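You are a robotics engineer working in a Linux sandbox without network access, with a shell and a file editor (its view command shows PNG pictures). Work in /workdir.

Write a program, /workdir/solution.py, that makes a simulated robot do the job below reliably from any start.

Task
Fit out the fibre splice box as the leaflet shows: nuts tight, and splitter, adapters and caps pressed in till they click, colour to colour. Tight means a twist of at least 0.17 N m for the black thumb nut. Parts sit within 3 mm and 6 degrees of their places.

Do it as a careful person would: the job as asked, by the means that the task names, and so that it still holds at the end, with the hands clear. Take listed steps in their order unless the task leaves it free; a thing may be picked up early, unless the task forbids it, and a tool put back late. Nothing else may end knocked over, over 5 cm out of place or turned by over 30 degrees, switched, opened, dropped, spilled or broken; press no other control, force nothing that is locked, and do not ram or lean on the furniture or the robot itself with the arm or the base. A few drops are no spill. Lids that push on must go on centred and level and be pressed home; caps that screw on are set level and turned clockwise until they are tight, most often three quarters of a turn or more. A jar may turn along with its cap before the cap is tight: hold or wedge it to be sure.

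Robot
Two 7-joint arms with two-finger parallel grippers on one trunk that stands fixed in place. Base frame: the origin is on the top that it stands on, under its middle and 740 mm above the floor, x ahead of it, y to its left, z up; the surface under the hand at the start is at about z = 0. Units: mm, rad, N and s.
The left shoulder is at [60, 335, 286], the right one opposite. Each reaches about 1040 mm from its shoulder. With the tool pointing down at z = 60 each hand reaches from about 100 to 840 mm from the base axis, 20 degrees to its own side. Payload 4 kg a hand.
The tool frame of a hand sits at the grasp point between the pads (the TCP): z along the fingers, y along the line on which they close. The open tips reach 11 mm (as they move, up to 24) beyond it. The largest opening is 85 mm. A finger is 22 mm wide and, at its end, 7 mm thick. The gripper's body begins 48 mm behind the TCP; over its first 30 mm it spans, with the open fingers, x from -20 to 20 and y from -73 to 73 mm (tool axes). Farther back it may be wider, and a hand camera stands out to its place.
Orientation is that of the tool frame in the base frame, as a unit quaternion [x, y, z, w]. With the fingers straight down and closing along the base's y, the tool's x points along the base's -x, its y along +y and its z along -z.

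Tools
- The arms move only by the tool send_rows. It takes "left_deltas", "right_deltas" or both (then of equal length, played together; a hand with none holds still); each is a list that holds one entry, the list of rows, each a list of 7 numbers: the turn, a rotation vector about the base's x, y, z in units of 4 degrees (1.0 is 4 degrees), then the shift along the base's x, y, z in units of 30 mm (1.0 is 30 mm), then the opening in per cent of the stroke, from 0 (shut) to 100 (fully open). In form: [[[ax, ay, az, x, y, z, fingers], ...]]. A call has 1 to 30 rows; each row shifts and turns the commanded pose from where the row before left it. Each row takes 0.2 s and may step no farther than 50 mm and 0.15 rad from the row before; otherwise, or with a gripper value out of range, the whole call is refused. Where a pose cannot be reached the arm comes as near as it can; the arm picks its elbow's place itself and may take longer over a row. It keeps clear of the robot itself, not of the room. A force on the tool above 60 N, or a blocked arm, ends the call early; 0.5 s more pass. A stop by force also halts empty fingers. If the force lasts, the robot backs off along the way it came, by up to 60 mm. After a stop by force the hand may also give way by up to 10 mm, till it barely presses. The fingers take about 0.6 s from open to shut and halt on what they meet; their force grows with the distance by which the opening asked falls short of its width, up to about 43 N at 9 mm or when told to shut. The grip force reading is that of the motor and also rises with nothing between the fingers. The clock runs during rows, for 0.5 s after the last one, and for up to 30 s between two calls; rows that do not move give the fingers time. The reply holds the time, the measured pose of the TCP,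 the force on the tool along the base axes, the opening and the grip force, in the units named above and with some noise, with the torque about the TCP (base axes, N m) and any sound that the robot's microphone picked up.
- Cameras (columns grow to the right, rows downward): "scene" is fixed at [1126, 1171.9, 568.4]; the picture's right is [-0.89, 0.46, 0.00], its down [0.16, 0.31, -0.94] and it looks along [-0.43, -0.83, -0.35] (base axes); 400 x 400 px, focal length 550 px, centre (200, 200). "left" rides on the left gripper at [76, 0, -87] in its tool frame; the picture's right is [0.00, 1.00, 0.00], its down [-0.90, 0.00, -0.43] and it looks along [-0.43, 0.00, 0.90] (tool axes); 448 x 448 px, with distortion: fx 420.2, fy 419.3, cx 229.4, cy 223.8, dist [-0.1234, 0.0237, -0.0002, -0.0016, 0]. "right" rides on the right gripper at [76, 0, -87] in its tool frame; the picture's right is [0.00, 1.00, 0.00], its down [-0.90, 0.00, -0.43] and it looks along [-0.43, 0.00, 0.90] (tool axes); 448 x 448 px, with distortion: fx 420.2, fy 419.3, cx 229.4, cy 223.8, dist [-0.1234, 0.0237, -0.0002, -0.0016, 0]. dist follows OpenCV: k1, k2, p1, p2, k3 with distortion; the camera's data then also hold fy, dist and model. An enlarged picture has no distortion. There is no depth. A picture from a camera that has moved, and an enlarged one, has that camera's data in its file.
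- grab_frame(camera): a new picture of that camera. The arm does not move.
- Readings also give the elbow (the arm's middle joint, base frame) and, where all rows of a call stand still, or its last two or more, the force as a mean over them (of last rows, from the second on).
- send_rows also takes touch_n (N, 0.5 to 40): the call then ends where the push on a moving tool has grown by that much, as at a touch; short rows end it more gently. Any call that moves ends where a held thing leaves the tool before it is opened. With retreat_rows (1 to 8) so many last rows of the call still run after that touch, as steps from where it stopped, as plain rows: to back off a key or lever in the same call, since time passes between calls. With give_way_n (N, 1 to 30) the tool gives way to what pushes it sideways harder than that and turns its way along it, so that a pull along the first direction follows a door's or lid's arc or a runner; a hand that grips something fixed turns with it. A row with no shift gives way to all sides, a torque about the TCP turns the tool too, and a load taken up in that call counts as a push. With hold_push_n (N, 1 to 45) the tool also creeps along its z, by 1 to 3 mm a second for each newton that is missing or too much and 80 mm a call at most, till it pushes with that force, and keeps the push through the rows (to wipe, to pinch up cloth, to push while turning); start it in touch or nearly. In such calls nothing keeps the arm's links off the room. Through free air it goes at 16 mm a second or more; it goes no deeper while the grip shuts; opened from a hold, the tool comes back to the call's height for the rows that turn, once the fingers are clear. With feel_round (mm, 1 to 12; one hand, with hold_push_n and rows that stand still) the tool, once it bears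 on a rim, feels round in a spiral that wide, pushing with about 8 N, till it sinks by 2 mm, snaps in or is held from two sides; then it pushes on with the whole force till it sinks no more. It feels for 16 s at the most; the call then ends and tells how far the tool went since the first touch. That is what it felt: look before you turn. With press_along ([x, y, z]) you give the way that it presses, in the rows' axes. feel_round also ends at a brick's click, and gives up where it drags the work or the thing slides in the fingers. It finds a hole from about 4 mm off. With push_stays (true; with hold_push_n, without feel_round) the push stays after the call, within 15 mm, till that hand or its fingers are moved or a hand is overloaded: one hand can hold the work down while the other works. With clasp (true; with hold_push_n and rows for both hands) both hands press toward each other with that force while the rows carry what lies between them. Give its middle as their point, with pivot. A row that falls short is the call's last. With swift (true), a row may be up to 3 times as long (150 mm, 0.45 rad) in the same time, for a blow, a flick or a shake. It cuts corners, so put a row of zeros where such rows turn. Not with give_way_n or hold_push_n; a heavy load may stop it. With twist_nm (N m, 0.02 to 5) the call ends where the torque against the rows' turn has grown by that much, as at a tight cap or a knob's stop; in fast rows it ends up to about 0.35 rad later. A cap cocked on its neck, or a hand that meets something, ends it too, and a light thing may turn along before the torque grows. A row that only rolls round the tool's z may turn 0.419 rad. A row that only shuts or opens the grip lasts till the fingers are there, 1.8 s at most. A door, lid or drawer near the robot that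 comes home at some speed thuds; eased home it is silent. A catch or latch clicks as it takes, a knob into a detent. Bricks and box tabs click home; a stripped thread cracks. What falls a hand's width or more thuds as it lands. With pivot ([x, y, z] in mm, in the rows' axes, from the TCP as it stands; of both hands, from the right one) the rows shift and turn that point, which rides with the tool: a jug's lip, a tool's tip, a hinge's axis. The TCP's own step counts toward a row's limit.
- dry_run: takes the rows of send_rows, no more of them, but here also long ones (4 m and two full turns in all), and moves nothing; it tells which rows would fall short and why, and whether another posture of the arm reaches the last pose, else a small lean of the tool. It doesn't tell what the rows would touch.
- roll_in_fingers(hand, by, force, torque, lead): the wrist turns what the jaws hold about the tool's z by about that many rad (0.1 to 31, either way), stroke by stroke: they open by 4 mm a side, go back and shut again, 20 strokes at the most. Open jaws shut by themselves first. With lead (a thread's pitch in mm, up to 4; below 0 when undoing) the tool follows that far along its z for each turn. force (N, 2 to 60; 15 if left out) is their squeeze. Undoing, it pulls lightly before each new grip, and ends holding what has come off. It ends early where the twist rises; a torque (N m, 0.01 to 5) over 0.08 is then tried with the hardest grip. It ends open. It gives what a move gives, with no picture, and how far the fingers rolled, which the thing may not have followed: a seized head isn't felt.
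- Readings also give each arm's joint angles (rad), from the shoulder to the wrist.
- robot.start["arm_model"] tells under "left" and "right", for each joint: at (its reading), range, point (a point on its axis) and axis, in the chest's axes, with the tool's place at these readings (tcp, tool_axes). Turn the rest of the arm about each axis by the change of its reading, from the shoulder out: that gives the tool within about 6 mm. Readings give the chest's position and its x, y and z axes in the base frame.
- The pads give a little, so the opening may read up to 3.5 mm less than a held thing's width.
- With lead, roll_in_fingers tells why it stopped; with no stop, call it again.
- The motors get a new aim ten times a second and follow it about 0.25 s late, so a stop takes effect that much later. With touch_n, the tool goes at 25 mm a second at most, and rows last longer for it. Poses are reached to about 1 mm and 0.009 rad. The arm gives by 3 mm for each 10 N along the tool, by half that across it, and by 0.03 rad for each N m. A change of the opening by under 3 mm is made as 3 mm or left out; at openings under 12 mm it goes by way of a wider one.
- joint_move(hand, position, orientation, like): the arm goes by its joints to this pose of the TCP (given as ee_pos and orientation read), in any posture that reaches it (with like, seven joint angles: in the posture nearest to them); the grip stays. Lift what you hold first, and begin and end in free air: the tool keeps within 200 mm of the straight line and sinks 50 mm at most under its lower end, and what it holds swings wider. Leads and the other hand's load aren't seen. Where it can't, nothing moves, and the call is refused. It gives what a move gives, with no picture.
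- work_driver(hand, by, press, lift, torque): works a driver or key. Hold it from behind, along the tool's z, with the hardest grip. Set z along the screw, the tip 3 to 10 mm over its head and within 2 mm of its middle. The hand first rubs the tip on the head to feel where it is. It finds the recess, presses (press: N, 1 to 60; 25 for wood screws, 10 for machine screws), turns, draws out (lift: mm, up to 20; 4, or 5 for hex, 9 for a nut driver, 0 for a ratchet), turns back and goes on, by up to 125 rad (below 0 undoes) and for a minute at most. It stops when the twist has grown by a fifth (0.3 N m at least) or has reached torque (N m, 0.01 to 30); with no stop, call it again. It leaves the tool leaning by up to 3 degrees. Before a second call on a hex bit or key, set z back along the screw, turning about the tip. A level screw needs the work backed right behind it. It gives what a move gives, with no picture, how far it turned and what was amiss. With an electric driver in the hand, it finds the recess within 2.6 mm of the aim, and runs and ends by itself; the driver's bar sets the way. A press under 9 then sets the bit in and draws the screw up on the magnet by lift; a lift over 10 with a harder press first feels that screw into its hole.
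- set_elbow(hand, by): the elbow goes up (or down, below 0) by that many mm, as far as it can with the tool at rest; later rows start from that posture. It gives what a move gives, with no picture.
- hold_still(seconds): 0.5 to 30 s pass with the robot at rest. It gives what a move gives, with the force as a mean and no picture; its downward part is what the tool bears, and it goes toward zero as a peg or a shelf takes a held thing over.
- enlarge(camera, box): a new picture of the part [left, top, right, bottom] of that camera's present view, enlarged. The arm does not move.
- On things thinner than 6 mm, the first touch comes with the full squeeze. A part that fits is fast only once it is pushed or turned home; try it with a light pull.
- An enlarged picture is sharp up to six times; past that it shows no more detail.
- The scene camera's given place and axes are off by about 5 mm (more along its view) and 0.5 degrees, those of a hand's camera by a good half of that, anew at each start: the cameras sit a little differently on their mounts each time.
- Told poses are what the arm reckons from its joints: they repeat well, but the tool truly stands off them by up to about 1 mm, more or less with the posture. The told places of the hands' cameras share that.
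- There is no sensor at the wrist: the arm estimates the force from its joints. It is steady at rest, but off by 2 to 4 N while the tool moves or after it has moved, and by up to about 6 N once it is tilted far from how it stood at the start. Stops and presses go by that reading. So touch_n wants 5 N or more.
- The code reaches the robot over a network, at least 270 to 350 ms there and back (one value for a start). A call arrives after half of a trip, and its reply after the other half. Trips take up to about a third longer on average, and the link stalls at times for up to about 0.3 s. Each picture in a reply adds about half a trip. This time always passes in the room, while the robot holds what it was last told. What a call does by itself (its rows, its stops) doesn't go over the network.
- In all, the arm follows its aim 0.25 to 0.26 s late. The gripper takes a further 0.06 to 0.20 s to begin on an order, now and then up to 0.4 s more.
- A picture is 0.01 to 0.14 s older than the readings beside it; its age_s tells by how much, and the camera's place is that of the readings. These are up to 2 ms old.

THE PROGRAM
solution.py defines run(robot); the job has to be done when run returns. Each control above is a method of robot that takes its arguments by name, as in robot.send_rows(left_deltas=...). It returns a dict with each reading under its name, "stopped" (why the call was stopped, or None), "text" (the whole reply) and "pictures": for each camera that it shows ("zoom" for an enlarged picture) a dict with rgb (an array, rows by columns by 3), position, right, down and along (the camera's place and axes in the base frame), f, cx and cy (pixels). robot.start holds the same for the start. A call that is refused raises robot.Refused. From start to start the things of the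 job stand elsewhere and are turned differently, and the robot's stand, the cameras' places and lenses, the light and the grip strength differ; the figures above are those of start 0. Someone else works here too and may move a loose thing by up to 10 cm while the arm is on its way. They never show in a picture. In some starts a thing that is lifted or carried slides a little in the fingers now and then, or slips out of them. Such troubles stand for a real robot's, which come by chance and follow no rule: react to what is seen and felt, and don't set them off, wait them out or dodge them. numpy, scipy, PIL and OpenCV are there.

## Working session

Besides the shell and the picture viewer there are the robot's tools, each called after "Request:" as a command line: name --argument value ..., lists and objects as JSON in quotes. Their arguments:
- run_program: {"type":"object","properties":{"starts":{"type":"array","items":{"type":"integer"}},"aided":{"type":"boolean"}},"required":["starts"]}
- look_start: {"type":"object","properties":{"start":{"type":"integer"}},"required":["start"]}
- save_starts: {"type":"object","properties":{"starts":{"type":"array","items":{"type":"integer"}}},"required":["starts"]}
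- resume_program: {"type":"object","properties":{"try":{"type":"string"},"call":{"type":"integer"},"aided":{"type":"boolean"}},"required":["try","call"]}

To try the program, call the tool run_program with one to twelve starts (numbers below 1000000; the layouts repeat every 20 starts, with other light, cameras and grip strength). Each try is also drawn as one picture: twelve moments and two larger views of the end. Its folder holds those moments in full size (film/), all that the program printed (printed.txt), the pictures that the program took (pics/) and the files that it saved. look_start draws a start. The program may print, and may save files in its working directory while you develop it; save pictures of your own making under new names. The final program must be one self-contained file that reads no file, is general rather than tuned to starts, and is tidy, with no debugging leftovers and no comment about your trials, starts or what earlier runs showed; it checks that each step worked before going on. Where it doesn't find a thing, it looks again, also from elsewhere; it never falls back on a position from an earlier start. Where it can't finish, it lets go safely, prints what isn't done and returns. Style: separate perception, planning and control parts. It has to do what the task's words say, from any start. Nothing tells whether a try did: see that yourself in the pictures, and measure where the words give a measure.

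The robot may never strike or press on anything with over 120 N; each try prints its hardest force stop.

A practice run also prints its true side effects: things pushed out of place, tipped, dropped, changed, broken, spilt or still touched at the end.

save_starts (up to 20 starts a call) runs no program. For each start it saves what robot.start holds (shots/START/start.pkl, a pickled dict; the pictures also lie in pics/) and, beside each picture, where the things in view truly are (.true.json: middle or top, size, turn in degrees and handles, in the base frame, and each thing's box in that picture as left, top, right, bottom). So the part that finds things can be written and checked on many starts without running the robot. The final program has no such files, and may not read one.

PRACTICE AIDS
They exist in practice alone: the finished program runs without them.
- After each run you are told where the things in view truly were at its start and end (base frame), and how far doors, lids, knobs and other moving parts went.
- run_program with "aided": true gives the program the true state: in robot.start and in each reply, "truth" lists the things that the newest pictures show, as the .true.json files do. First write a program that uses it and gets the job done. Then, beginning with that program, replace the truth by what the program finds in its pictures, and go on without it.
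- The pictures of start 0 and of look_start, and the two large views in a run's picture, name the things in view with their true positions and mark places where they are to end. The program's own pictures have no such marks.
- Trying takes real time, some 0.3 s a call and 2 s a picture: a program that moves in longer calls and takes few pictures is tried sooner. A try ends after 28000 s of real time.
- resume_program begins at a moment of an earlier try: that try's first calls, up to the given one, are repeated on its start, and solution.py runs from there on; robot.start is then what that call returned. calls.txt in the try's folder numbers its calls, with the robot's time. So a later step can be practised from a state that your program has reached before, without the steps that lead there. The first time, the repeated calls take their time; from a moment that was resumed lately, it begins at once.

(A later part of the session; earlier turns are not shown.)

```bash
cd /workdir && wc -l src/*.py && cat src/00_head.py src/10_shapes.py
```

```text
    94 src/00_head.py
   245 src/10_shapes.py
   636 src/20_perception.py
   437 src/30_planning.py
   710 src/40_control.py
  2122 total
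"""Fits out the fibre splice box as its leaflet shows, with two arms and their hand cameras.

The file has five parts: geometry, shapes, perception, planning and control. `run` is at its end.
Lengths are in mm, and poses are 4 x 4 matrices in the base frame unless a name says otherwise.
"""
import heapq
import itertools
import math
from dataclasses import dataclass, field, replace
from functools import cached_property, lru_cache, partial
from operator import itemgetter

import cv2
import numpy as np
from scipy.optimize import least_squares
from scipy.spatial import ConvexHull, cKDTree
from scipy.spatial.transform import Rotation

HANDS = ("left", "right")


# ======================================================================================
# Geometry
# ======================================================================================

def frame(rotation=None, origin=(0, 0, 0)):
    pose = np.eye(4)
    if rotation is not None:
        pose[:3, :3] = rotation
    pose[:3, 3] = origin
    return pose


def shift(x, y, z):
    return frame(origin=(x, y, z))


def turn(axis, degrees):
    return frame(Rotation.from_euler(axis, degrees, degrees=True).as_matrix())


def twist(vector):
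    """The pose for a shift (first three numbers) and a rotation vector (last three)."""
    return frame(cv2.Rodrigues(np.array(vector[3:], float))[0], vector[:3])


def untwist(pose):
    return np.r_[pose[:3, 3], Rotation.from_matrix(pose[:3, :3]).as_rotvec()]


def inverse(pose):
    return frame(pose[:3, :3].T, -pose[:3, :3].T @ pose[:3, 3])


def apply(pose, points):
    return np.asarray(points, float) @ pose[:3, :3].T + pose[:3, 3]


def unit(vectors):
    return vectors / np.maximum(np.linalg.norm(vectors, axis=-1, keepdims=True), 1e-9)


def between(points, low, high):
    """The points that lie in the block with these two corners."""
    for axis in (2, 1, 0):
        points = points[(points[:, axis] > low[axis]) & (points[:, axis] < high[axis])]
    return points


def heading(vector):
    return math.degrees(math.atan2(vector[1], vector[0]))


def angle_between(a, b):
    return math.degrees(math.acos(np.clip(np.dot(unit(np.asarray(a, float)), unit(np.asarray(b, float))), -1, 1)))


def distance(a, b):
    return float(np.linalg.norm(a[:3, 3] - b[:3, 3]))


def raised(pose, height):
    return shift(0, 0, height) @ pose


def at_height(pose, height):
    return raised(pose, height - pose[2, 3])


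def fingers_down(x, y, z, yaw):
    """The tool pose with the fingers straight down and the camera looking towards `yaw`."""
    return shift(x, y, z) @ turn("z", yaw) @ turn("y", 180)



# ======================================================================================
# Shapes: the box, its parts, the fixtures on the table and the gripper
# ======================================================================================

@dataclass(eq=False)
class Solid:
    """A convex piece of a shape."""
    colour: str
    corners: np.ndarray

    @cached_property
    def planes(self):
        return np.unique(ConvexHull(self.corners).equations.round(4), axis=0)

    @cached_property
    def bounds(self):
        return self.corners.min(axis=0), self.corners.max(axis=0)

    def depth(self, points):
        """About how far the points lie outside the piece; below zero they lie inside."""
        return (points @ self.planes[:, :3].T + self.planes[:, 3]).max(axis=1)

    def entries(self, eye, points):
        """At which share of the way from `eye` to each point the piece is met; infinite where it is not."""
        normals, offsets = self.planes[:, :3], self.planes[:, 3] + 0.15
        slope = (points - eye) @ normals.T
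        slope[np.abs(slope) < 1e-9] = 1e-9
        crossing = -(normals @ eye + offsets) / slope
        enter = np.where(slope < 0, crossing, 0).max(axis=1)
        leave = np.where(slope > 0, crossing, 1).min(axis=1)
        return np.where(enter < leave, enter, math.inf)


@dataclass(eq=False)
class Mark:
    """A line on a face. `contrast` is 1 where its inner side is the brighter, -1 where the darker, else 0."""
    points: np.ndarray
    tangents: np.ndarray
    contrast: int = 0


@dataclass(eq=False)
class Shape:
    name: str
    solids: list
    marks: list = field(default_factory=list)
    traced: bool = True     # whether the outlines of the solids show as edges in a picture
    rests: tuple = ()       # the turns in which it can lie on the table, the usual one first
    round: bool = False     # whether it looks the same however it is turned about its z
    reversible: bool = False    # whether it is the same when it is turned over
    face: tuple = None      # the colour and the points of what tells its top from its underside
    hollow: float = 0       # the radius of a hole in its underside that does not reach its top

    @property
    def kind(self):
        return self.name.split()[-1]

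    @cached_property
    def corners(self):
        return np.vstack([solid.corners for solid in self.solids])

    @cached_property
    def radius(self):
        return float(np.linalg.norm(self.corners, axis=1).max())

    @cached_property
    def skin(self):
        """Points that cover the surface."""
        step, found = np.clip(self.radius / 30, 3, 8), [self.corners]
        for solid in self.solids:
            axes = [np.linspace(a + 0.1, b - 0.1, int((b - a) / step) + 2) for a, b in zip(*solid.bounds)]
            grid = np.stack(np.meshgrid(*axes), axis=-1).reshape(-1, 3)
            depths = grid @ solid.planes[:, :3].T + solid.planes[:, 3]
            depth, normals = depths.max(axis=1), solid.planes[depths.argmax(axis=1), :3]
            found.append((grid - depth[:, None] * normals)[np.abs(depth) < 0.5 * step])
        return np.vstack(found)


@dataclass(eq=False)
class Thing:
    """A shape at a pose."""
    shape: Shape
    pose: np.ndarray
    seen_in: tuple = ()     # the views in which it was found, if it does not simply lie on the table

    def at(self, pose):
        return Thing(self.shape, pose)


def lowest(thing):
    return float(apply(thing.pose, thing.shape.corners)[:, 2].min())


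class Room:
    """The things that are in the way, as a cloud of points."""

    def __init__(self, things):
        self.points = np.vstack([apply(thing.pose, thing.shape.skin) for thing in things])

    def clearance(self, thing, most=20):
        """About how near the thing comes to anything but the table, up to `most`."""
        corners = apply(thing.pose, thing.shape.corners)
        points = apply(inverse(thing.pose), between(self.points, corners.min(axis=0) - most, corners.max(axis=0) + most))
        for solid in thing.shape.solids:
            low, high = solid.bounds
            near = between(points, low - most, high + most)
            if len(near):
                most = min(most, solid.depth(near).min())
            if most < 0:
                break
        return most


def circle(radius, x, y, z, contrast=0, count=32):
    angle = np.arange(count) * 2 * math.pi / count
    cos, sin = np.cos(angle), np.sin(angle)
    return Mark(np.c_[x + radius * cos, y + radius * sin, np.full(count, z)], np.c_[-sin, cos, 0 * cos], contrast)


def rectangle(half_x, half_y, x, y, z, contrast=0, step=5):
    corners = np.array([(x + a * half_x, y + b * half_y, z) for a, b in ((-1, -1), (1, -1), (1, 1), (-1, 1))])
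    points, tangents = [], []
    for start, end in zip(corners, np.roll(corners, -1, axis=0)):
        count = max(3, int(np.linalg.norm(end - start) / step))
        points.append(np.linspace(start, end, count + 2)[1:-1])
        tangents.append(np.tile(unit(end - start), (count, 1)))
    return Mark(np.vstack(points), np.vstack(tangents), contrast)


def cuboid(half_x, half_y, half_z):
    """The long and the short edges of a block about the origin."""
    faces = [rectangle(half_x, half_y, 0, 0, z, step=2) for z in (-half_z, half_z)]
    heights = np.linspace(-half_z, half_z, 9)[1:-1]
    posts = np.array(list(itertools.product(span(half_x), span(half_y), heights)))
    return [*faces, Mark(posts, np.tile((0.0, 0.0, 1.0), (len(posts), 1)))]


def cylinder(colour, radius, low, high, bevel=0.5, at=(0, 0)):
    rims = ((radius - bevel, low), (radius, low + bevel), (radius, high - bevel), (radius - bevel, high))
    return Solid(colour, np.vstack([circle(r, *at, z).points for r, z in rims]))


def block(colour, xs, ys, zs, bevel=0.0):
    corners = np.array(list(itertools.product(xs, ys, zs)), float)
    if not bevel:
        return Solid(colour, corners)
    inward = np.sign(corners.mean(axis=0) - corners) * bevel
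    return Solid(colour, np.vstack([corners + inward * (1 - axis) for axis in np.eye(3)]))


def lattice(half_x, half_y, z):
    return np.array([(x, y, z) for x in range(-half_x, half_x + 1) for y in range(-half_y, half_y + 1)])


def span(half, middle=0.0):
    return middle - half, middle + half


UPRIGHT, UPSIDE_DOWN, ON_SIDE, ON_END = np.eye(4), turn("y", 180), turn("x", 90), turn("y", 90)

# Places in the box, whose origin is the middle of its underside and whose x runs along its length.
PORTS = {"blue": (-72, -64), "green": (-24, -64), "red": (24, -64), "yellow": (72, -64)}
FLOOR = 6
PANEL_TOP = 26
STUDS = ((-64, 52), (64, 52))
STUD_TOP = 69
STACK = (0, 52)
PEG = (-60, -12)
CRADLE = (40, -12)
NOTCHES = ((-128, -20), (128, -20))
HOLES = [circle(4.8, x, 0, 2, count=20) for x, _ in STUDS]


def box_shape():
    solids = [block("floor", span(130), span(95), (0, FLOOR)), block("white", span(94), (-84, -44), (4, PANEL_TOP)),
              block("white", span(34.2, CRADLE[0]), span(11.2, CRADLE[1]), (4, 11)),
              block("floor", span(30.3, CRADLE[0]), span(7.3, CRADLE[1]), (10, 11)), cylinder("metal", 5, 4, 24, 1.5, PEG)]
    marks = [rectangle(130, 95, 0, 0, 18.8, -1, 8), rectangle(94, 20, 0, -64, PANEL_TOP, 1, 8),
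             rectangle(34.15, 11.11, *CRADLE, 11, 1), rectangle(30.28, 7.27, *CRADLE, 11, -1), circle(3.54, *PEG, 24, 1, 12)]
    for side, stud, notch in zip((-1, 1), STUDS, NOTCHES):
        solids += [block("grey", span(130), span(2, 93 * side), (0, 20), 1.2),
                   block("grey", span(2, notch[0]), (-95, notch[1] - 8), (0, 20), 1.2),
                   block("grey", span(2, notch[0]), (notch[1] + 8, 95), (0, 20), 1.2),
                   block("metal", span(9, stud[0]), span(24, stud[1]), (4, 20)), cylinder("metal", 4, 20, STUD_TOP, 1, stud)]
        marks += [circle(3.03, *stud, STUD_TOP, 1, 12), rectangle(8.64, 23.62, *stud, 20, 1, 7)]
    for colour, port in PORTS.items():
        solids += [cylinder(paint, radius, PANEL_TOP - 1, PANEL_TOP, 0.1, port) for paint, radius in ((colour, 16.4), ("black", 8.4))]
        marks += [circle(16.42, *port, PANEL_TOP), circle(8.43, *port, PANEL_TOP, -1, 16)]
    return Shape("box", solids, marks, traced=False)


def cassette_shape(colour):
    solids = [block(colour, span(75), span(28), (-6, 2))]
    solids += [block(colour, span(75), span(2, y), (-6, 6), 0.5) for y in (-26, 26)]
    loops = [circle(radius, x, 0, 2, contrast) for x in span(37.25) for radius, contrast in ((18.1, 1), (16.8, -1))]
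    return Shape(f"{colour} cassette", solids, HOLES + loops, rests=(UPRIGHT, UPSIDE_DOWN), face=("splices", lattice(14, 17, 4)))


def adapter_shape(colour):
    solids = [cylinder(colour, 12.28, -6, 6, 1), cylinder("metal", 8, -18, -5, 1.5), cylinder("metal", 7, 5, 17, 1)]
    return Shape(f"{colour} adapter", solids, rests=(ON_SIDE, UPRIGHT, UPSIDE_DOWN), round=True)


def cap_shape(colour):
    return Shape(f"{colour} cap", [cylinder(colour, 10.5, -8.5, 8.5, 0.7)], rests=(UPRIGHT, ON_SIDE), round=True, hollow=7.4)


BOX = box_shape()
CASSETTES = {colour: cassette_shape(colour) for colour in ("blue", "orange", "green")}
ADAPTERS = {colour: adapter_shape(colour) for colour in PORTS}
CAPS = {colour: cap_shape(colour) for colour in PORTS}
COVER = Shape("cover", [block("white", span(75), span(28), (-2, 2)), block("white", span(25), span(6), (2, 16), 1)], HOLES,
              rests=(UPRIGHT, UPSIDE_DOWN, turn("x", 148)))
NUT = Shape("thumb nut", [cylinder("black", 12, -7, 7, 0.6)], [circle(11.4, 0, 0, 7)],
            rests=(UPRIGHT, ON_SIDE), round=True, reversible=True)
DRUM = Shape("drum", [cylinder("black", 22, 10, 13, 0.3), cylinder("black", 22, -13, -10, 0.3), cylinder("winding", 20, -10, 10)],
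             [circle(5.4, 0, 0, 13, count=20)], rests=(UPRIGHT, ON_SIDE), round=True, reversible=True)
SPLITTER = Shape("splitter", [block("metal", span(30), span(7), span(10), 0.7), block("orange", span(17), span(5.2), (9.8, 10.1))],
                 cuboid(29.8, 6.8, 9.8), traced=False, rests=(ON_SIDE, UPRIGHT, UPSIDE_DOWN), face=("orange", lattice(15, 4, 10.1)))
GROMMET = Shape("grommet", [block("black", span(2.5, x), span(12), span(13), 1.2) for x in (-5, 5)]
                + [block("black", span(4), span(7.4), (-13, 11), 1)], rests=(UPRIGHT, ON_END, ON_SIDE), reversible=True)
RACK = Shape("rack", [block("white", span(110), span(17), (0, 4))]
             + [cylinder("white", 13, 4, 16, at=(x, 0)) for x in (-90, -30, 30, 90)]
             + [block("metal", span(7.5, x), span(7.5), (0, 6)) for x in (-117.5, 117.5)])
BOARD = Shape("leaflet", [Solid("white", np.array([(x, y, z) for x, z in ((0, 0), (-152, 275), (-200, 0)) for y in span(210)]))])


def finger_reach(gap):
    """How far the finger tips reach beyond the TCP at this opening."""
    return 11 + math.sqrt(56.8 ** 2 - (gap / 2 - 5.4) ** 2) - 43.2


@lru_cache(maxsize=None)
def gripper_shape(gap):
    """The hand in the tool frame at a whole number of mm of opening, with its camera and wrist."""
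    tip, half = finger_reach(gap), gap / 2
    solids = [block("black", span(20), span(max(60, half + 31)), (-78, -47)), cylinder("black", 39, -130, -78),
              cylinder("grey", 50, -330, -130), block("black", (-57, -30), span(25), (-124, -74)),
              block("black", (61, 102), span(15), (-122, -76)), block("black", (30, 82), span(47), (-166, -122))]
    for side in (-1, 1):
        for width, thickness, low, high in ((11, 8, tip - 8, tip), (11, 14, tip - 38, tip - 7), (20, 31, -50, tip - 37)):
            solids.append(block("black", span(width), (side * half, side * (half + thickness)), (low, high)))
    return Shape("gripper", solids)
```

```bash
cd /workdir && cat src/40_control.py | head -420
```

```text
# ======================================================================================
# Control
# ======================================================================================

FULL_GAP = 85.2
TOUCH = 8           # N
HARDEST = 48        # N
GIVE = 0.4          # mm that the arm gives for each N, at the least
THREAD = 1.1        # mm that a nut sinks in a turn
PATIENCE = 10       # tries at one step
TWISTS = (0.22, 0.3)    # N m: to run a nut down, and then to make sure of it


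class Trouble(Exception):
    """Something did not go as planned; the step may be tried again."""


class Lost(Trouble):
    """A thing is no longer where it was last known to be."""

    def __init__(self, thing, how):
        super().__init__(f"the {thing.shape.name} {how}")
        self.thing = thing


def around(thing, margin):
    """The corners of a block that holds the thing with a margin."""
    low, high = thing.shape.corners.min(axis=0) - margin, thing.shape.corners.max(axis=0) + margin
    return apply(thing.pose, list(itertools.product(*zip(low, high))))


class Arm:
    """One arm with its gripper and camera, and what it holds. `aim` is the pose that it was last told."""

    def __init__(self, robot, readings, hand):
        self.robot, self.readings, self.hand = robot, readings, hand
        self.reach, self.camera = Reach(robot.start, hand), Camera()
        self.lens = robot.start["pictures"][hand]
        axes = np.array([self.lens[name] for name in ("right", "down", "along")]).T
        self.mount = inverse(self.pose) @ frame(axes, self.lens["position"])
        self.aim, self.opening = self.pose, self.gap
        self.shape = self.grip = None
        self.taken_from = None  # the pose that the held part had when the fingers shut on it
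        self.snapped = False    # whether a snap has been heard since this was last cleared

    def reading(self, name):
        return np.array(self.readings[f"{self.hand}_{name}"], float)

    @property
    def pose(self):
        return frame(Rotation.from_quat(self.reading("orientation")).as_matrix(), self.reading("ee_pos"))

    @property
    def gap(self):
        return float(self.reading("finger_gap"))

    @property
    def held(self):
        return Thing(self.shape, self.pose @ inverse(self.grip.tool))

    @property
    def body(self):
        return gripper(self.pose, self.grip.width - 1 if self.grip else self.gap)

    def call(self, control, **arguments):
        try:
            reply = getattr(self.robot, control)(**arguments)
        except self.robot.Refused as refusal:
            raise Trouble(f"the robot refused {control}: {refusal}") from refusal
        self.readings.update(reply)
        self.snapped |= "snap" in reply["text"]
        return reply

    # ---- Moving ----

    def rows(self, poses):
        rows = []
        for before, after in zip([self.aim, *poses], poses):
            change = Rotation.from_matrix(after[:3, :3] @ before[:3, :3].T).as_rotvec(degrees=True)
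            rows.append([*(change / 4).tolist(), *((after - before)[:3, 3] / 30).tolist(), 100 * min(self.opening / FULL_GAP, 1)])
        return {f"{self.hand}_deltas": [rows]}

    def can_follow(self, poses):
        some = poses[::-math.ceil(len(poses) / 30)][::-1]
        try:
            return "fall short" not in self.robot.dry_run(**self.rows(some))["text"]
        except self.robot.Refused:
            return False

    def send(self, poses, **options):
        """Moves through the poses and gives the last reply. Any stop but an asked-for touch is trouble."""
        for first in range(0, len(poses), 30):
            some = poses[first:first + 30]
            reply = self.call("send_rows", **self.rows(some), **options)
            touched = "as much as was asked" in (reply["stopped"] or "")
            fault = "out of reach" if "out of reach" in reply["text"] else not touched and reply["stopped"]
            if touched:
                self.aim = at_height(some[-1], self.pose[2, 3]) if some[-1][2, 2] < -0.99 else self.pose
            else:
                self.aim = self.pose if fault else some[-1]
            self.check_hold()
            if fault:
                raise Trouble(f"the {self.hand} arm {fault}")
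            if touched:
                break
        return reply

    def glide(self, poses):
        """Moves through free air, and learns from where it arrives how far the arm stands off its aim."""
        self.send(poses + poses[-1:])
        self.aim = self.aim @ twist(0.5 * untwist(inverse(self.aim) @ self.pose))

    def raise_elbow(self):
        sag = self.reach.elbow_height(self.pose) - self.reading("elbow")[2]
        if sag > 45:
            self.call("set_elbow", hand=self.hand, by=float(sag))

    def follow(self, route):
        """Goes along a route. The elbow sinks towards the leaflet as the tool leans over, so it is put up on the way."""
        for _, poses in itertools.groupby(route, key=lambda pose: angle_between(pose[:3, 2], -Z) // 32):
            self.glide(list(poses))
            self.raise_elbow()

    def move(self, goal, row_shift=25):
        self.glide(line(self.aim, goal, row_shift))

    def feel(self, poses, touch=TOUCH):
        """Moves through the poses, and tells whether the tool met something on the way. It is left unloaded."""
        if self.send(poses + poses[-1:], touch_n=touch)["stopped"]:
            return True
        held_up = self.pose[2, 3] > self.aim[2, 3] + 2
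        if held_up:
            self.send([at_height(self.aim, self.pose[2, 3])])
        return held_up

    def press(self, lowest_height):
        """Pushes down harder and harder, until something snaps or the tool has sunk below a height.

        Under load the arm also strays outward, which would cock the part, so the aim follows the sideways force."""
        start, place = self.aim, self.pose[:3, 3]
        inward = unit((self.reach.shoulder - place) * (1, 1, 0))
        for _ in range(24):
            force = self.reading("wrist_force")
            if self.snapped or self.pose[2, 3] < lowest_height or force[2] > HARDEST:
                break
            down = min(4, GIVE * (HARDEST + 6 - force[2]))
            aside = 0.15 * down * inward + 0.3 * force + 0.3 * (place - self.pose[:3, 3])
            self.send(line(self.aim, shift(*aside[:2], -down) @ self.aim, 3))
        self.send(line(self.aim, at_height(start, self.pose[2, 3]), 10))

    def withdraw(self, height):
        """Draws the hand out from among the things, along its fingers or else straight up."""
        length = min(height - self.aim[2, 3], 100)
        for goal in (backed(self.aim, length), raised(self.aim, length), backed(self.aim, length / 2)) if length > 5 else ():
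            if goal[2, 3] > self.aim[2, 3] - 5 and self.can_follow(line(self.aim, goal)):
                self.move(goal)
                return

    @property
    def flipped(self):
        """Whether the shoulder is bent backward, in which posture it soon comes to its end."""
        return self.reading("joint angles")[1] < 0

    def unflip(self):
        """Takes the same pose with the shoulder bent forward. The hand swings about on the way."""
        angles = self.reading("joint angles")
        angles[:3] = angles[0] - math.copysign(math.pi, angles[0]), -angles[1], angles[2] - math.copysign(math.pi, angles[2])
        self.call("joint_move", hand=self.hand, position=self.reading("ee_pos").tolist(),
                  orientation=self.reading("orientation").tolist(), like=angles.tolist())
        self.aim = self.pose

    # ---- Holding ----

    def set_opening(self, opening):
        self.opening = opening
        self.send([self.aim])

    def fits(self, grip, tolerance):
        return abs(self.gap + 0.8 - grip.width) < tolerance

    def check_hold(self):
        if self.shape and not self.fits(self.grip, 4):
            lost, self.shape, self.grip = self.held, None, None
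            raise Lost(lost, "left the fingers")

    def take(self, thing, grip):
        """Shuts the fingers on a part; tells whether it is between them, and else opens them again."""
        opening = self.opening
        self.set_opening(0)
        if self.fits(grip, 2.5):
            self.shape, self.grip = thing.shape, replace(grip, tool=inverse(thing.pose) @ self.pose)
            self.taken_from = thing.pose
        else:
            self.set_opening(opening)
        return self.shape is not None

    def let_go(self, play=8):
        width, self.shape, self.grip = self.grip.width, None, None
        self.set_opening(width + play)

    # ---- Looking ----

    def look(self, points=None):
        """A view of the camera's whole field, or enlarged to these points."""
        size = self.lens["rgb"].shape[0]
        box = [0, 0, size, size]
        if points is not None:
            local = apply(inverse(self.pose @ self.mount @ self.camera.correction), points)
            flat = local[:, :2] / np.maximum(local[:, 2:], 1)
            flat *= 1 + self.lens.get("dist", [0])[0] * np.minimum((flat ** 2).sum(axis=1, keepdims=True), 1)
            pixels = flat * self.lens["f"] + (self.lens["cx"], self.lens["cy"])
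            side = int(np.clip(np.ptp(pixels, axis=0).max(), 80, size))
            left, top = np.clip((pixels.min(axis=0) + pixels.max(axis=0) - side) / 2, 0, size - side).astype(int).tolist()
            box = [left, top, left + side, top + side]
        return View(self.robot.enlarge(camera=self.hand, box=box)["pictures"]["zoom"], self.camera, self.body)

    def measure_held(self, tolerance=2.2):
        """Finds where the part sits in the fingers, which has to be about where it was thought to sit."""
        thing = fit_held(self.look(around(self.held, 12)), self.held, self.pose)
        if thing is None or has_slid(self.held, thing, tolerance):
            raise Trouble(f"the {self.shape.name} has slid in the fingers")
        self.grip = replace(self.grip, tool=inverse(thing.pose) @ self.pose)


class Bench:
    """The two arms, what is known of the things on the table, and the moves that find them."""

    # Places and headings for a look over the table, as for the left hand; each survey takes the next set.
    SURVEYS = (((390, 100, 180), (340, 30, 90), (590, 30, 90), (600, 300, 90), (450, 330, 150)),
               ((330, 230, 200), (420, 120, 130), (520, 0, 60), (660, 130, 90), (560, 400, 120), (360, 400, 170)))

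    def __init__(self, robot):
        readings = dict(robot.start)
        self.arms = {hand: Arm(robot, readings, hand) for hand in HANDS}
        self.reaches = {hand: arm.reach for hand, arm in self.arms.items()}
        self.surveys = itertools.cycle(self.SURVEYS)
        self.box = self.table = None
        self.fixtures, self.stock = [], []
        self.fitted = []    # in the box's frame

    def other(self, arm):
        return next(other for other in self.arms.values() if other is not arm)

    def contents(self):
        return [item.at(self.box.pose @ item.pose) for item in self.fitted]

    def known(self):
        return [self.box, *self.contents(), *self.fixtures]

    def things(self, without=None):
        return [thing for thing in self.known() + self.stock if thing is not without]

    def room(self, without=None):
        return Room(self.things(without))

    # ---- Getting about ----

    def route(self, arm, goal, opening=None, beside=False, then=()):
        """A way to a pose in free air from which the arm can go on through the poses `then`, or None.

        Unless the hands are to meet, the other one first makes room."""
        other = self.other(arm)
        if not beside and distance(other.pose, self.parking(other)) > 20:
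            self.park(other)
        carried = [gripper(np.eye(4), max(arm.gap, opening or 0))]
        if arm.shape:
            carried.append(Thing(arm.shape, inverse(arm.grip.tool)))
        things = [other.body] + (self.things() if self.box else [])
        ways = routes(arm.reach, arm.aim, arm.reading("joint angles")[6] * arm.reach.side, goal, carried, Room(things),
                      CARRYING_SHIFT if arm.shape else ROW_SHIFT)
        return next((poses for poses in itertools.islice(ways, 4) if arm.can_follow([*poses, *then])), None)

    def try_travel(self, arm, goal, opening=None, beside=False, then=()):
        poses = self.route(arm, goal, opening, beside, then)
        if poses:
            arm.opening = opening or arm.opening
            arm.follow(poses + [goal])
        return bool(poses)

    def travel(self, arm, goal, opening=None, beside=False):
        if not self.try_travel(arm, goal, opening, beside):
            raise Trouble(f"the {arm.hand} hand found no way to {goal[:3, 3].round()}")

    @staticmethod
    def parking(arm):
        return fingers_down(470, 480 * arm.reach.side, 320, 120 * arm.reach.side)

    def park(self, arm):
        self.travel(arm, self.parking(arm), beside=True)
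        if arm.flipped and not arm.shape:
            arm.move(raised(arm.aim, 80))
            arm.unflip()
            self.travel(arm, self.parking(arm), beside=True)

    # ---- Looking ----

    def view_from(self, arm, pose):
        return [arm.look()] if self.try_travel(arm, pose, FULL_GAP) else []

    def survey(self, wanted):
        """Looks over the whole table for the box, the fixtures and the wanted shapes."""
        for arm in self.arms.values() if self.box is None else ():
            arm.move(at_height(arm.aim, 340), ROW_SHIFT)
        for arm in self.arms.values():
            if arm.flipped:
                self.park(arm)
        places = next(self.surveys)
        views = [view for arm in self.arms.values() for x, y, yaw in places
                 for view in self.view_from(arm, fingers_down(x, y * arm.reach.side, 340, yaw * arm.reach.side))]
        for arm in self.arms.values():
            own = [view for view in views if view.camera is arm.camera]
            if own:
                arm.camera.table_hue = table_hue(own)
        box = find_box(views, self.fitted)
        if box is None:
            raise Trouble("the box was not found")
        self.box = box
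        if self.table is None:
            self.learn_bench(views)
        self.stock = take_stock(views, TableMap(views), wanted, self.known())

    def learn_bench(self, views):
        """Finds the fixtures in the first survey, and sets the cameras right by the box."""
        board = find_board(TableMap(views), self.box)
        if board is None:
            self.box = None
            raise Trouble("the leaflet's board was not found")
        self.fixtures = [board]
        for arm in reversed(self.arms.values()):
            self.calibrate(arm)
        self.table = TableMap(views)
        board = find_board(self.table, self.box) or board
        self.fixtures = [thing for thing in (board, find_rack(self.table, views, self.box, board)) if thing]

    def calibrate(self, arm):
        (x, y), side = self.box.pose[:2, 3], arm.reach.side
        views = [view for dx, dy, z, yaw in ((40, 50, 190, 70), (40, -50, 190, 70), (0, 0, 160, 160), (20, 0, 190, 250))
                 for view in self.view_from(arm, fingers_down(x + dx, y + dy * side, z, yaw * side))]
        box = learn_mount(arm.camera, views, self.box)
        if box is None:
            raise Trouble(f"the {arm.hand} camera did not see the box well")
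        self.box = box

    def look_round(self, place):
        """Up to three views of a place from different sides."""
        views = []
        for arm in sorted(self.arms.values(), key=lambda arm: arm.reach.crossing(shift(*place))):
            tried = []
            for pose in viewpoints(arm.reach, place):
                new = all(angle_between(pose[:3, 0], view.gripper.pose[:3, 0]) > 55 for view in views) \
                    and all(distance(pose, other) > 70 or angle_between(pose[:3, 0], other[:3, 0]) > 30 for other in tried)
                if new and len(views) < 3 and len(tried) < 6:
                    views += self.view_from(arm, pose)
                    tried.append(pose)
        return views

    def search(self, shape, place):
        """Looks for a part round about a place, and puts it back into the stock if it is there."""
        views, others = self.look_round(place), self.things()
        lying = next(iter(take_stock(views, self.table, [shape], others)), None)
        found = reconsider(views, lying, Thing(shape, shift(*place[:2], 20)), others, 160)
        if found:
            self.stock.append(found)

    def inspect(self, arm, tool, thing):
        """Looks closely at a part from both sides of a grip; gives it as it is seen, or None."""
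        views = []
        for aside in sorted((35, -35), key=lambda aside: distance(arm.pose, tool @ shift(0, aside, 0))):
            if self.try_travel(arm, backed(tool, LOOK_BACK) @ shift(0, aside, 0), FULL_GAP):
                views.append(arm.look(around(thing, 16)))
        if not views:
            self.travel(arm, backed(tool, LOOK_BACK), FULL_GAP)
            views.append(arm.look(around(thing, 16)))
        lying = None if thing.seen_in else recognise(views, thing, self.known())
        return reconsider(views, lying, thing, self.things(without=thing), 20)

    def measure_box(self, view, covers):
        """The box as this view shows it, with the errors of its camera."""
        others = self.contents() + covers
        box, support = fit([view], self.box, slack((3, 3, 0.7), (0.1, 0.1, 1)), others=others, reaches=(2.5, 1.5, 0.8, 0.5, 0.3))
        if support < 0.5:
            raise Lost(self.box, "is not where it was")
        self.box = box.at(levelled(box.pose))
        return box


class Job(Bench):
    """The moves that fit the parts."""

    def __init__(self, robot):
        super().__init__(robot)
        self.steps = leaflet()     # those still to do
        self.spoilt = []    # picks that have failed in the present step
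        self.begun = False  # whether the present step's part may have been left in its place

    # ---- Fetching a part ----

    def choose_pick(self, thing, step, room):
        """The best way to pick the thing up that the arm can follow and that has not failed before, or None."""
        poses = {hand: arm.aim for hand, arm in self.arms.items()}
        refused = []
        for pick in picks(thing, self.box.pose @ step.seat, self.reaches, room, poses):
            if len(refused) < 12 and not any(pick.resembles(other, 18) for other in self.spoilt + refused):
                if self.route(self.arms[pick.hand], backed(pick.tool, LOOK_BACK), FULL_GAP, then=[pick.tool, raised(pick.tool, LIFT)]):
                    return pick
                refused.append(pick)
        return None

    def sight(self, thing, step):
        """Looks at the thing from close by, until a pick has been planned from where it was looked at."""
        looked = None
        for _ in range(4):
            pick = self.choose_pick(thing, step, self.room(without=thing))
            if looked and (pick is None or pick.resembles(looked, 50)):
                break
            looked = pick or self.choose_pick(thing, step, Room(self.fixtures))
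            if looked is None:
                break
            seen = self.inspect(self.arms[looked.hand], looked.tool, thing)
```

```bash
cd /workdir && sed -n 420,720p src/40_control.py
```

```text
            seen = self.inspect(self.arms[looked.hand], looked.tool, thing)
            if seen is None:
                raise Lost(thing, "is not where it was")
            thing.pose = seen.pose
        if pick is None or len(self.spoilt) > 2:
            self.spoilt.clear()
            if looked:
                self.drag_free(thing)
            raise Lost(thing, "could not be taken hold of where it lay")
        return pick

    def drag_free(self, thing):
        """Slides a part away from what is around it, with the shut fingers pressed lightly on its top."""
        for hand, tool, step in itertools.islice(drags(thing, self.reaches, self.room(without=thing)), 5):
            arm = self.arms[hand]
            if self.try_travel(arm, backed(tool, LOOK_BACK), then=[tool]):
                arm.set_opening(0)
                arm.move(backed(tool, 20))
                arm.feel(line(arm.aim, tool, 3) + line(tool, raised(tool, -5), 2), 6)
                pressed = raised(arm.aim, -2.5)
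                arm.send([pressed] * 2 + line(pressed, shift(*step) @ pressed, 3), touch_n=20)
                arm.move(raised(arm.aim, 6), 2)
                return

    def pick_up(self, step):
        thing = min(self.in_stock(step.shape), key=lambda thing: distance(thing.pose, self.box.pose @ step.seat))
        pick = self.sight(thing, step)
        arm = self.arms[pick.hand]
        self.spoilt.append(pick)
        self.travel(arm, backed(pick.tool, 50), pick.opening)
        arm.move(backed(pick.tool, 28))
        if arm.feel(line(arm.aim, pick.tool, 4.5)) or not arm.take(thing, pick.grip):
            raise Lost(thing, "did not come between the fingers")
        self.stock.remove(thing)
        if not pick.grip.makeshift:
            arm.measure_held(6)
        aside = way_out(self.room(), [arm.held, arm.body])
        if aside.any():
            arm.move(shift(*aside[:2], 3) @ arm.aim, 5)
        arm.move(raised(arm.aim, LIFT), 20)
        self.spoilt.clear()
        return arm

    def offer(self, giver, taker):
        """Brings the two hands together for a handover; gives the grip that the taker is to use, or None."""
        room = self.room()
        places = meeting_places(self.table, room, giver.reach)
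        for grip in handover_grips(giver.shape, giver.grip):
            for pose in itertools.islice(handover_poses(giver.reach, taker.reach, room, places, giver.grip, grip), 3):
                if self.try_travel(giver, pose @ giver.grip.tool) and \
                        self.try_travel(taker, backed(pose @ grip.tool, 70), FULL_GAP, beside=True):
                    return grip
        return None

    def hand_over(self, giver):
        """Passes the part to the other hand, which takes it from its top; gives the arm that then holds it."""
        taker = self.other(giver)
        for _ in range(2):
            grip = self.offer(giver, taker)
            if grip is None:
                break
            giver.measure_held()
            view = taker.look(around(giver.held, 9))
            guess = sweep(view, giver.held, slack((2.5, 2.5, 0), (0, 0, 0)), 0.7, taker.pose[:3, :3], [giver.body])[0]
            thing, _ = fit([view], guess, slack((1, 1, 1), (0.7, 0.7, 0.7)), others=[giver.body], reaches=(1.5, 1, 0.6, 0.4))
            thing = face_up([view], thing, [giver.body])
            if thing.pose[:3, 2] @ giver.held.pose[:3, 2] < 0:
                giver.grip = giver.grip.turned(UPSIDE_DOWN)
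            if angle_between((thing.pose @ grip.tool)[:3, 2], taker.aim[:3, 2]) > 20:
                continue
            taker.opening = grip.width + 10
            taker.move(backed(thing.pose @ grip.tool, 28))
            if taker.feel(line(taker.aim, thing.pose @ grip.tool, 4.5)) or not taker.take(thing, grip):
                taker.move(backed(taker.aim, 70))
                giver.send([giver.aim])
                continue
            giver.let_go(14)
            giver.move(backed(giver.aim, 80))
            taker.measure_held(6)
            return taker
        return giver

    def set_down(self, arm):
        """Sets the held part down on a free piece of the table, or else back where it lay."""
        room, shape = self.room(), arm.shape
        poses = list(itertools.islice(settings_down(arm.reach, room, free_places(self.table, room, arm.reach), shape, arm.grip), 8))
        for pose in poses + [arm.taken_from] * (lowest(Thing(shape, arm.taken_from)) < 3):
            tool = pose @ arm.grip.tool
            tool = raised(tool, max(0, 2 - lowest(gripper(tool, arm.grip.width))))
            if self.try_travel(arm, raised(tool, LIFT), then=[tool]):
                arm.move(raised(tool, 20))
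                arm.feel(line(arm.aim, raised(tool, -3), 2.5), 6)
                self.stock.append(Thing(shape, pose))
                arm.let_go(12)
                arm.withdraw(arm.aim[2, 3] + LIFT)
                return
        raise Trouble(f"there is no room to set the {shape.name} down")

    def placings(self, arm, step):
        return placings(arm.reach, self.room(), self.box.pose @ step.seat, arm.shape, arm.grip)

    def fetch(self, step):
        """Gives the arm that holds the step's part ready to go in."""
        for _ in range(4):
            arm = self.pick_up(step)
            if not any(self.placings(arm, step)):
                arm = self.hand_over(arm)
            if any(self.placings(arm, step)):
                return arm
            self.set_down(arm)
        raise Trouble(f"the {step.shape.name} could not be turned the right way")

    # ---- Fitting a part ----

    def line_up(self, arm, step):
        """Brings the held part over its place, looks at both, and gives the tool's pose for the part on its seat."""
        for _, tool in itertools.islice(self.placings(arm, step), 4):
            seat = inverse(self.box.pose) @ tool @ inverse(arm.grip.tool)
            if self.try_travel(arm, at_height(tool, LOOK_HEIGHT), then=[tool]):
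                arm.measure_held()
                goal = self.measure_box(arm.look(), [arm.held]).pose @ seat @ arm.grip.tool
                if arm.grip.lets_in(arm.shape):
                    return goal
                break
        raise Trouble(f"the {step.shape.name} could not be brought over its place")

    @staticmethod
    def insert(arm, goal, step):
        """Lowers the held part into its place, and presses it if that is its way; tells whether it has gone in."""
        for aside in ((0, 0), (1, 0), (-1, 0), (0, 1), (0, -1)):
            target = shift(*aside, 0) @ goal
            arm.move(raised(target, step.entry + 4))
            for touch in (TOUCH, 1.5 * TOUCH):
                if not arm.feel(descent(target, step, arm.aim[2, 3] - goal[2, 3]), touch):
                    return False
                if arm.pose[2, 3] - goal[2, 3] < step.inside:
                    if step.fixing == "press":
                        arm.press(goal[2, 3] - 1.5)
                    return step.fixing != "press" or arm.snapped or arm.pose[2, 3] - goal[2, 3] < 2.5
                target = shift(*(goal - arm.pose)[:2, 3], 0) @ target
        return False

    @staticmethod
    def roll(arm, step, angle, torque):
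        """Turns the nut between the fingers; gives how far it went and whether it got tight."""
        reply = arm.call("roll_in_fingers", hand=arm.hand, by=angle, force=30, torque=torque, lead=THREAD)
        arm.aim, arm.opening = arm.pose, max(arm.gap, 36)
        if "nothing" in reply["text"]:
            raise Lost(Thing(NUT, arm.pose), "left the fingers")
        arm.move(at_height(arm.aim, (step.seat @ GRIPS["nut"][0].tool)[2, 3] + 2.5))
        return reply["fingers rolled"], "twist" in reply["text"]

    def screw_down(self, arm, step):
        """Turns the nut on its stud until it is tight; tells whether it ran down the whole thread."""
        arm.shape, arm.grip, turned = None, None, 0
        for _ in range(5):
            angle, tight = self.roll(arm, step, 15, TWISTS[0])
            turned += angle
            if tight:
                self.roll(arm, step, 0.5, TWISTS[1])
                return turned * THREAD / math.tau > step.tight - 1
        raise Trouble("the thumb nut does not get tight")

    def has_snapped(self):
        return any(arm.snapped for arm in self.arms.values())

    def press_on_top(self, arm, step):
        """Touches a part's top with the shut fingers and pushes it home if need be; tells whether it is home."""
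        top = max(solid.bounds[1][2] for solid in step.shape.solids if solid.bounds[0][1] < 0 < solid.bounds[1][1])
        goal = fingers_down(*apply(self.box.pose @ step.seat, (0, 0, top + finger_reach(0))), heading(-arm.aim[:3, 0]))
        arm.move(raised(goal, step.entry + 25))
        arm.set_opening(0)
        met = arm.feel(descent(goal, step, step.entry + 25)) and arm.pose[2, 3] - goal[2, 3] < step.inside + 1
        if met and step.fixing == "press":
            arm.press(goal[2, 3] - 3)
        home = met and abs(arm.pose[2, 3] - goal[2, 3]) < (3.5 if step.fixing == "lay" else 2)
        arm.move(raised(goal, step.entry + 25))
        return home

    def sees_in_place(self, arm, step, heights=(0,)):
        """Whether the hand's camera shows the part on its seat, or at one of these heights above it."""
        arm.withdraw(max(LOOK_HEIGHT, step.seat[2, 3] + 105))
        view = arm.look()
        box = self.measure_box(view, [Thing(step.shape, self.box.pose @ step.seat)])
        others = [box] + [item.at(box.pose @ item.pose) for item in self.fitted]
        return any(is_on_seat(view, Thing(step.shape, raised(box.pose @ step.seat, height)), others) for height in heights)

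    def finish(self, arm, step):
        """Fixes and lets go of a part that is in its place, and makes sure of it by ear, eye or touch."""
        if step.fixing == "screw":
            fast = self.screw_down(arm, step)
        else:
            fast = arm.shape and (self.has_snapped() or step.fixing != "press")
        if arm.shape:
            arm.let_go()
        if not (fast and self.sees_in_place(arm, step)) and not self.press_on_top(arm, step):
            raise Lost(Thing(step.shape, self.box.pose @ step.seat), "is not on its seat")

    def put(self, arm, step):
        self.begun = True
        for _ in range(2):
            goal = self.line_up(arm, step)
            if self.insert(arm, goal, step):
                self.finish(arm, step)
                return
            arm.move(at_height(arm.aim, LOOK_HEIGHT))
        raise Trouble(f"the {step.shape.name} does not go in")

    def take_up(self, step):
        """Finishes with a part that has been left in its place; tells whether there was one."""
        grip, seat = GRIPS[step.shape.kind][0], self.box.pose @ step.seat
        for arm in sorted(self.arms.values(), key=lambda arm: arm.reach.crossing(seat)):
            for _, tool in itertools.islice(placings(arm.reach, self.room(), seat, step.shape, grip), 3):
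                if self.try_travel(arm, at_height(tool, LOOK_HEIGHT), grip.width + 12, then=[tool]):
                    if not self.sees_in_place(arm, step, np.arange(0, step.tight + 3, 3)):
                        return False
                    goal = self.box.pose @ inverse(seat @ inverse(step.seat)) @ tool
                    if step.fixing == "screw":
                        arm.move(raised(goal, step.entry + 15))
                        arm.feel(line(arm.aim, raised(goal, 3), 4.5))
                    self.finish(arm, step)
                    return True
        return False

    # ---- The whole job ----

    def recover(self):
        """Draws both hands back into free air, and sets down whatever they hold."""
        for arm in sorted(self.arms.values(), key=lambda arm: arm.shape is not None):
            arm.raise_elbow()
            arm.withdraw(LOOK_HEIGHT)
            if arm.shape:
                self.set_down(arm)

    def in_stock(self, shape):
        return [thing for thing in self.stock if thing.shape is shape]

    def has_all(self, shape):
        return len(self.in_stock(shape)) >= sum(step.shape is shape for step in self.steps)

    def attempt(self, step, trouble, afresh):
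        """Gets over the last trouble, if there was one, and tries the step."""
        lost = getattr(trouble, "thing", None)
        if trouble:
            self.stock = [thing for thing in self.stock if thing is not lost]
            self.recover()
        if afresh or self.table is None or (lost and lost.shape is BOX):
            self.survey([step.shape for step in self.steps])
        if self.begun and self.take_up(step):
            return
        self.begun = False
        if lost and lost.shape is not BOX and not self.has_all(lost.shape):
            self.search(lost.shape, lost.pose[:3, 3])
        if not self.has_all(step.shape) and not afresh:
            self.survey([step.shape for step in self.steps])
        if not self.has_all(step.shape):
            self.search(step.shape, self.box.pose[:3, 3])
        if not self.in_stock(step.shape):
            raise Trouble(f"the {step.shape.name} was not found")
        self.put(self.fetch(step), step)

    def work(self):
        """Does the steps in their order, and gives up when one of them has failed too often."""
        trouble, failures = None, 0
        while self.steps and failures < PATIENCE:
            try:
                self.attempt(self.steps[0], trouble, afresh=failures % 3 == 2)
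            except (Trouble, ArithmeticError, ValueError, cv2.error) as error:
                print(f"Trying again: {error}.")
                trouble, failures = error, failures + 1
            else:
                step = self.steps.pop(0)
                self.fitted.append(Thing(step.shape, step.seat))
                self.spoilt, self.begun, trouble, failures = [], False, None, 0
                for arm in self.arms.values():
                    arm.snapped = False

    def leave(self):
        """Lets go of whatever is held, and takes the hands away from the work."""
        for action in (self.recover, *(partial(self.park, arm) for arm in self.arms.values())):
            try:
                action()
            except Trouble as error:
                print(f"While leaving: {error}.")


def run(robot):
    job = Job(robot)
    job.work()
    job.leave()
    print("Not done: " + ", ".join(step.shape.name for step in job.steps) if job.steps else "The splice box is fitted out.")
```

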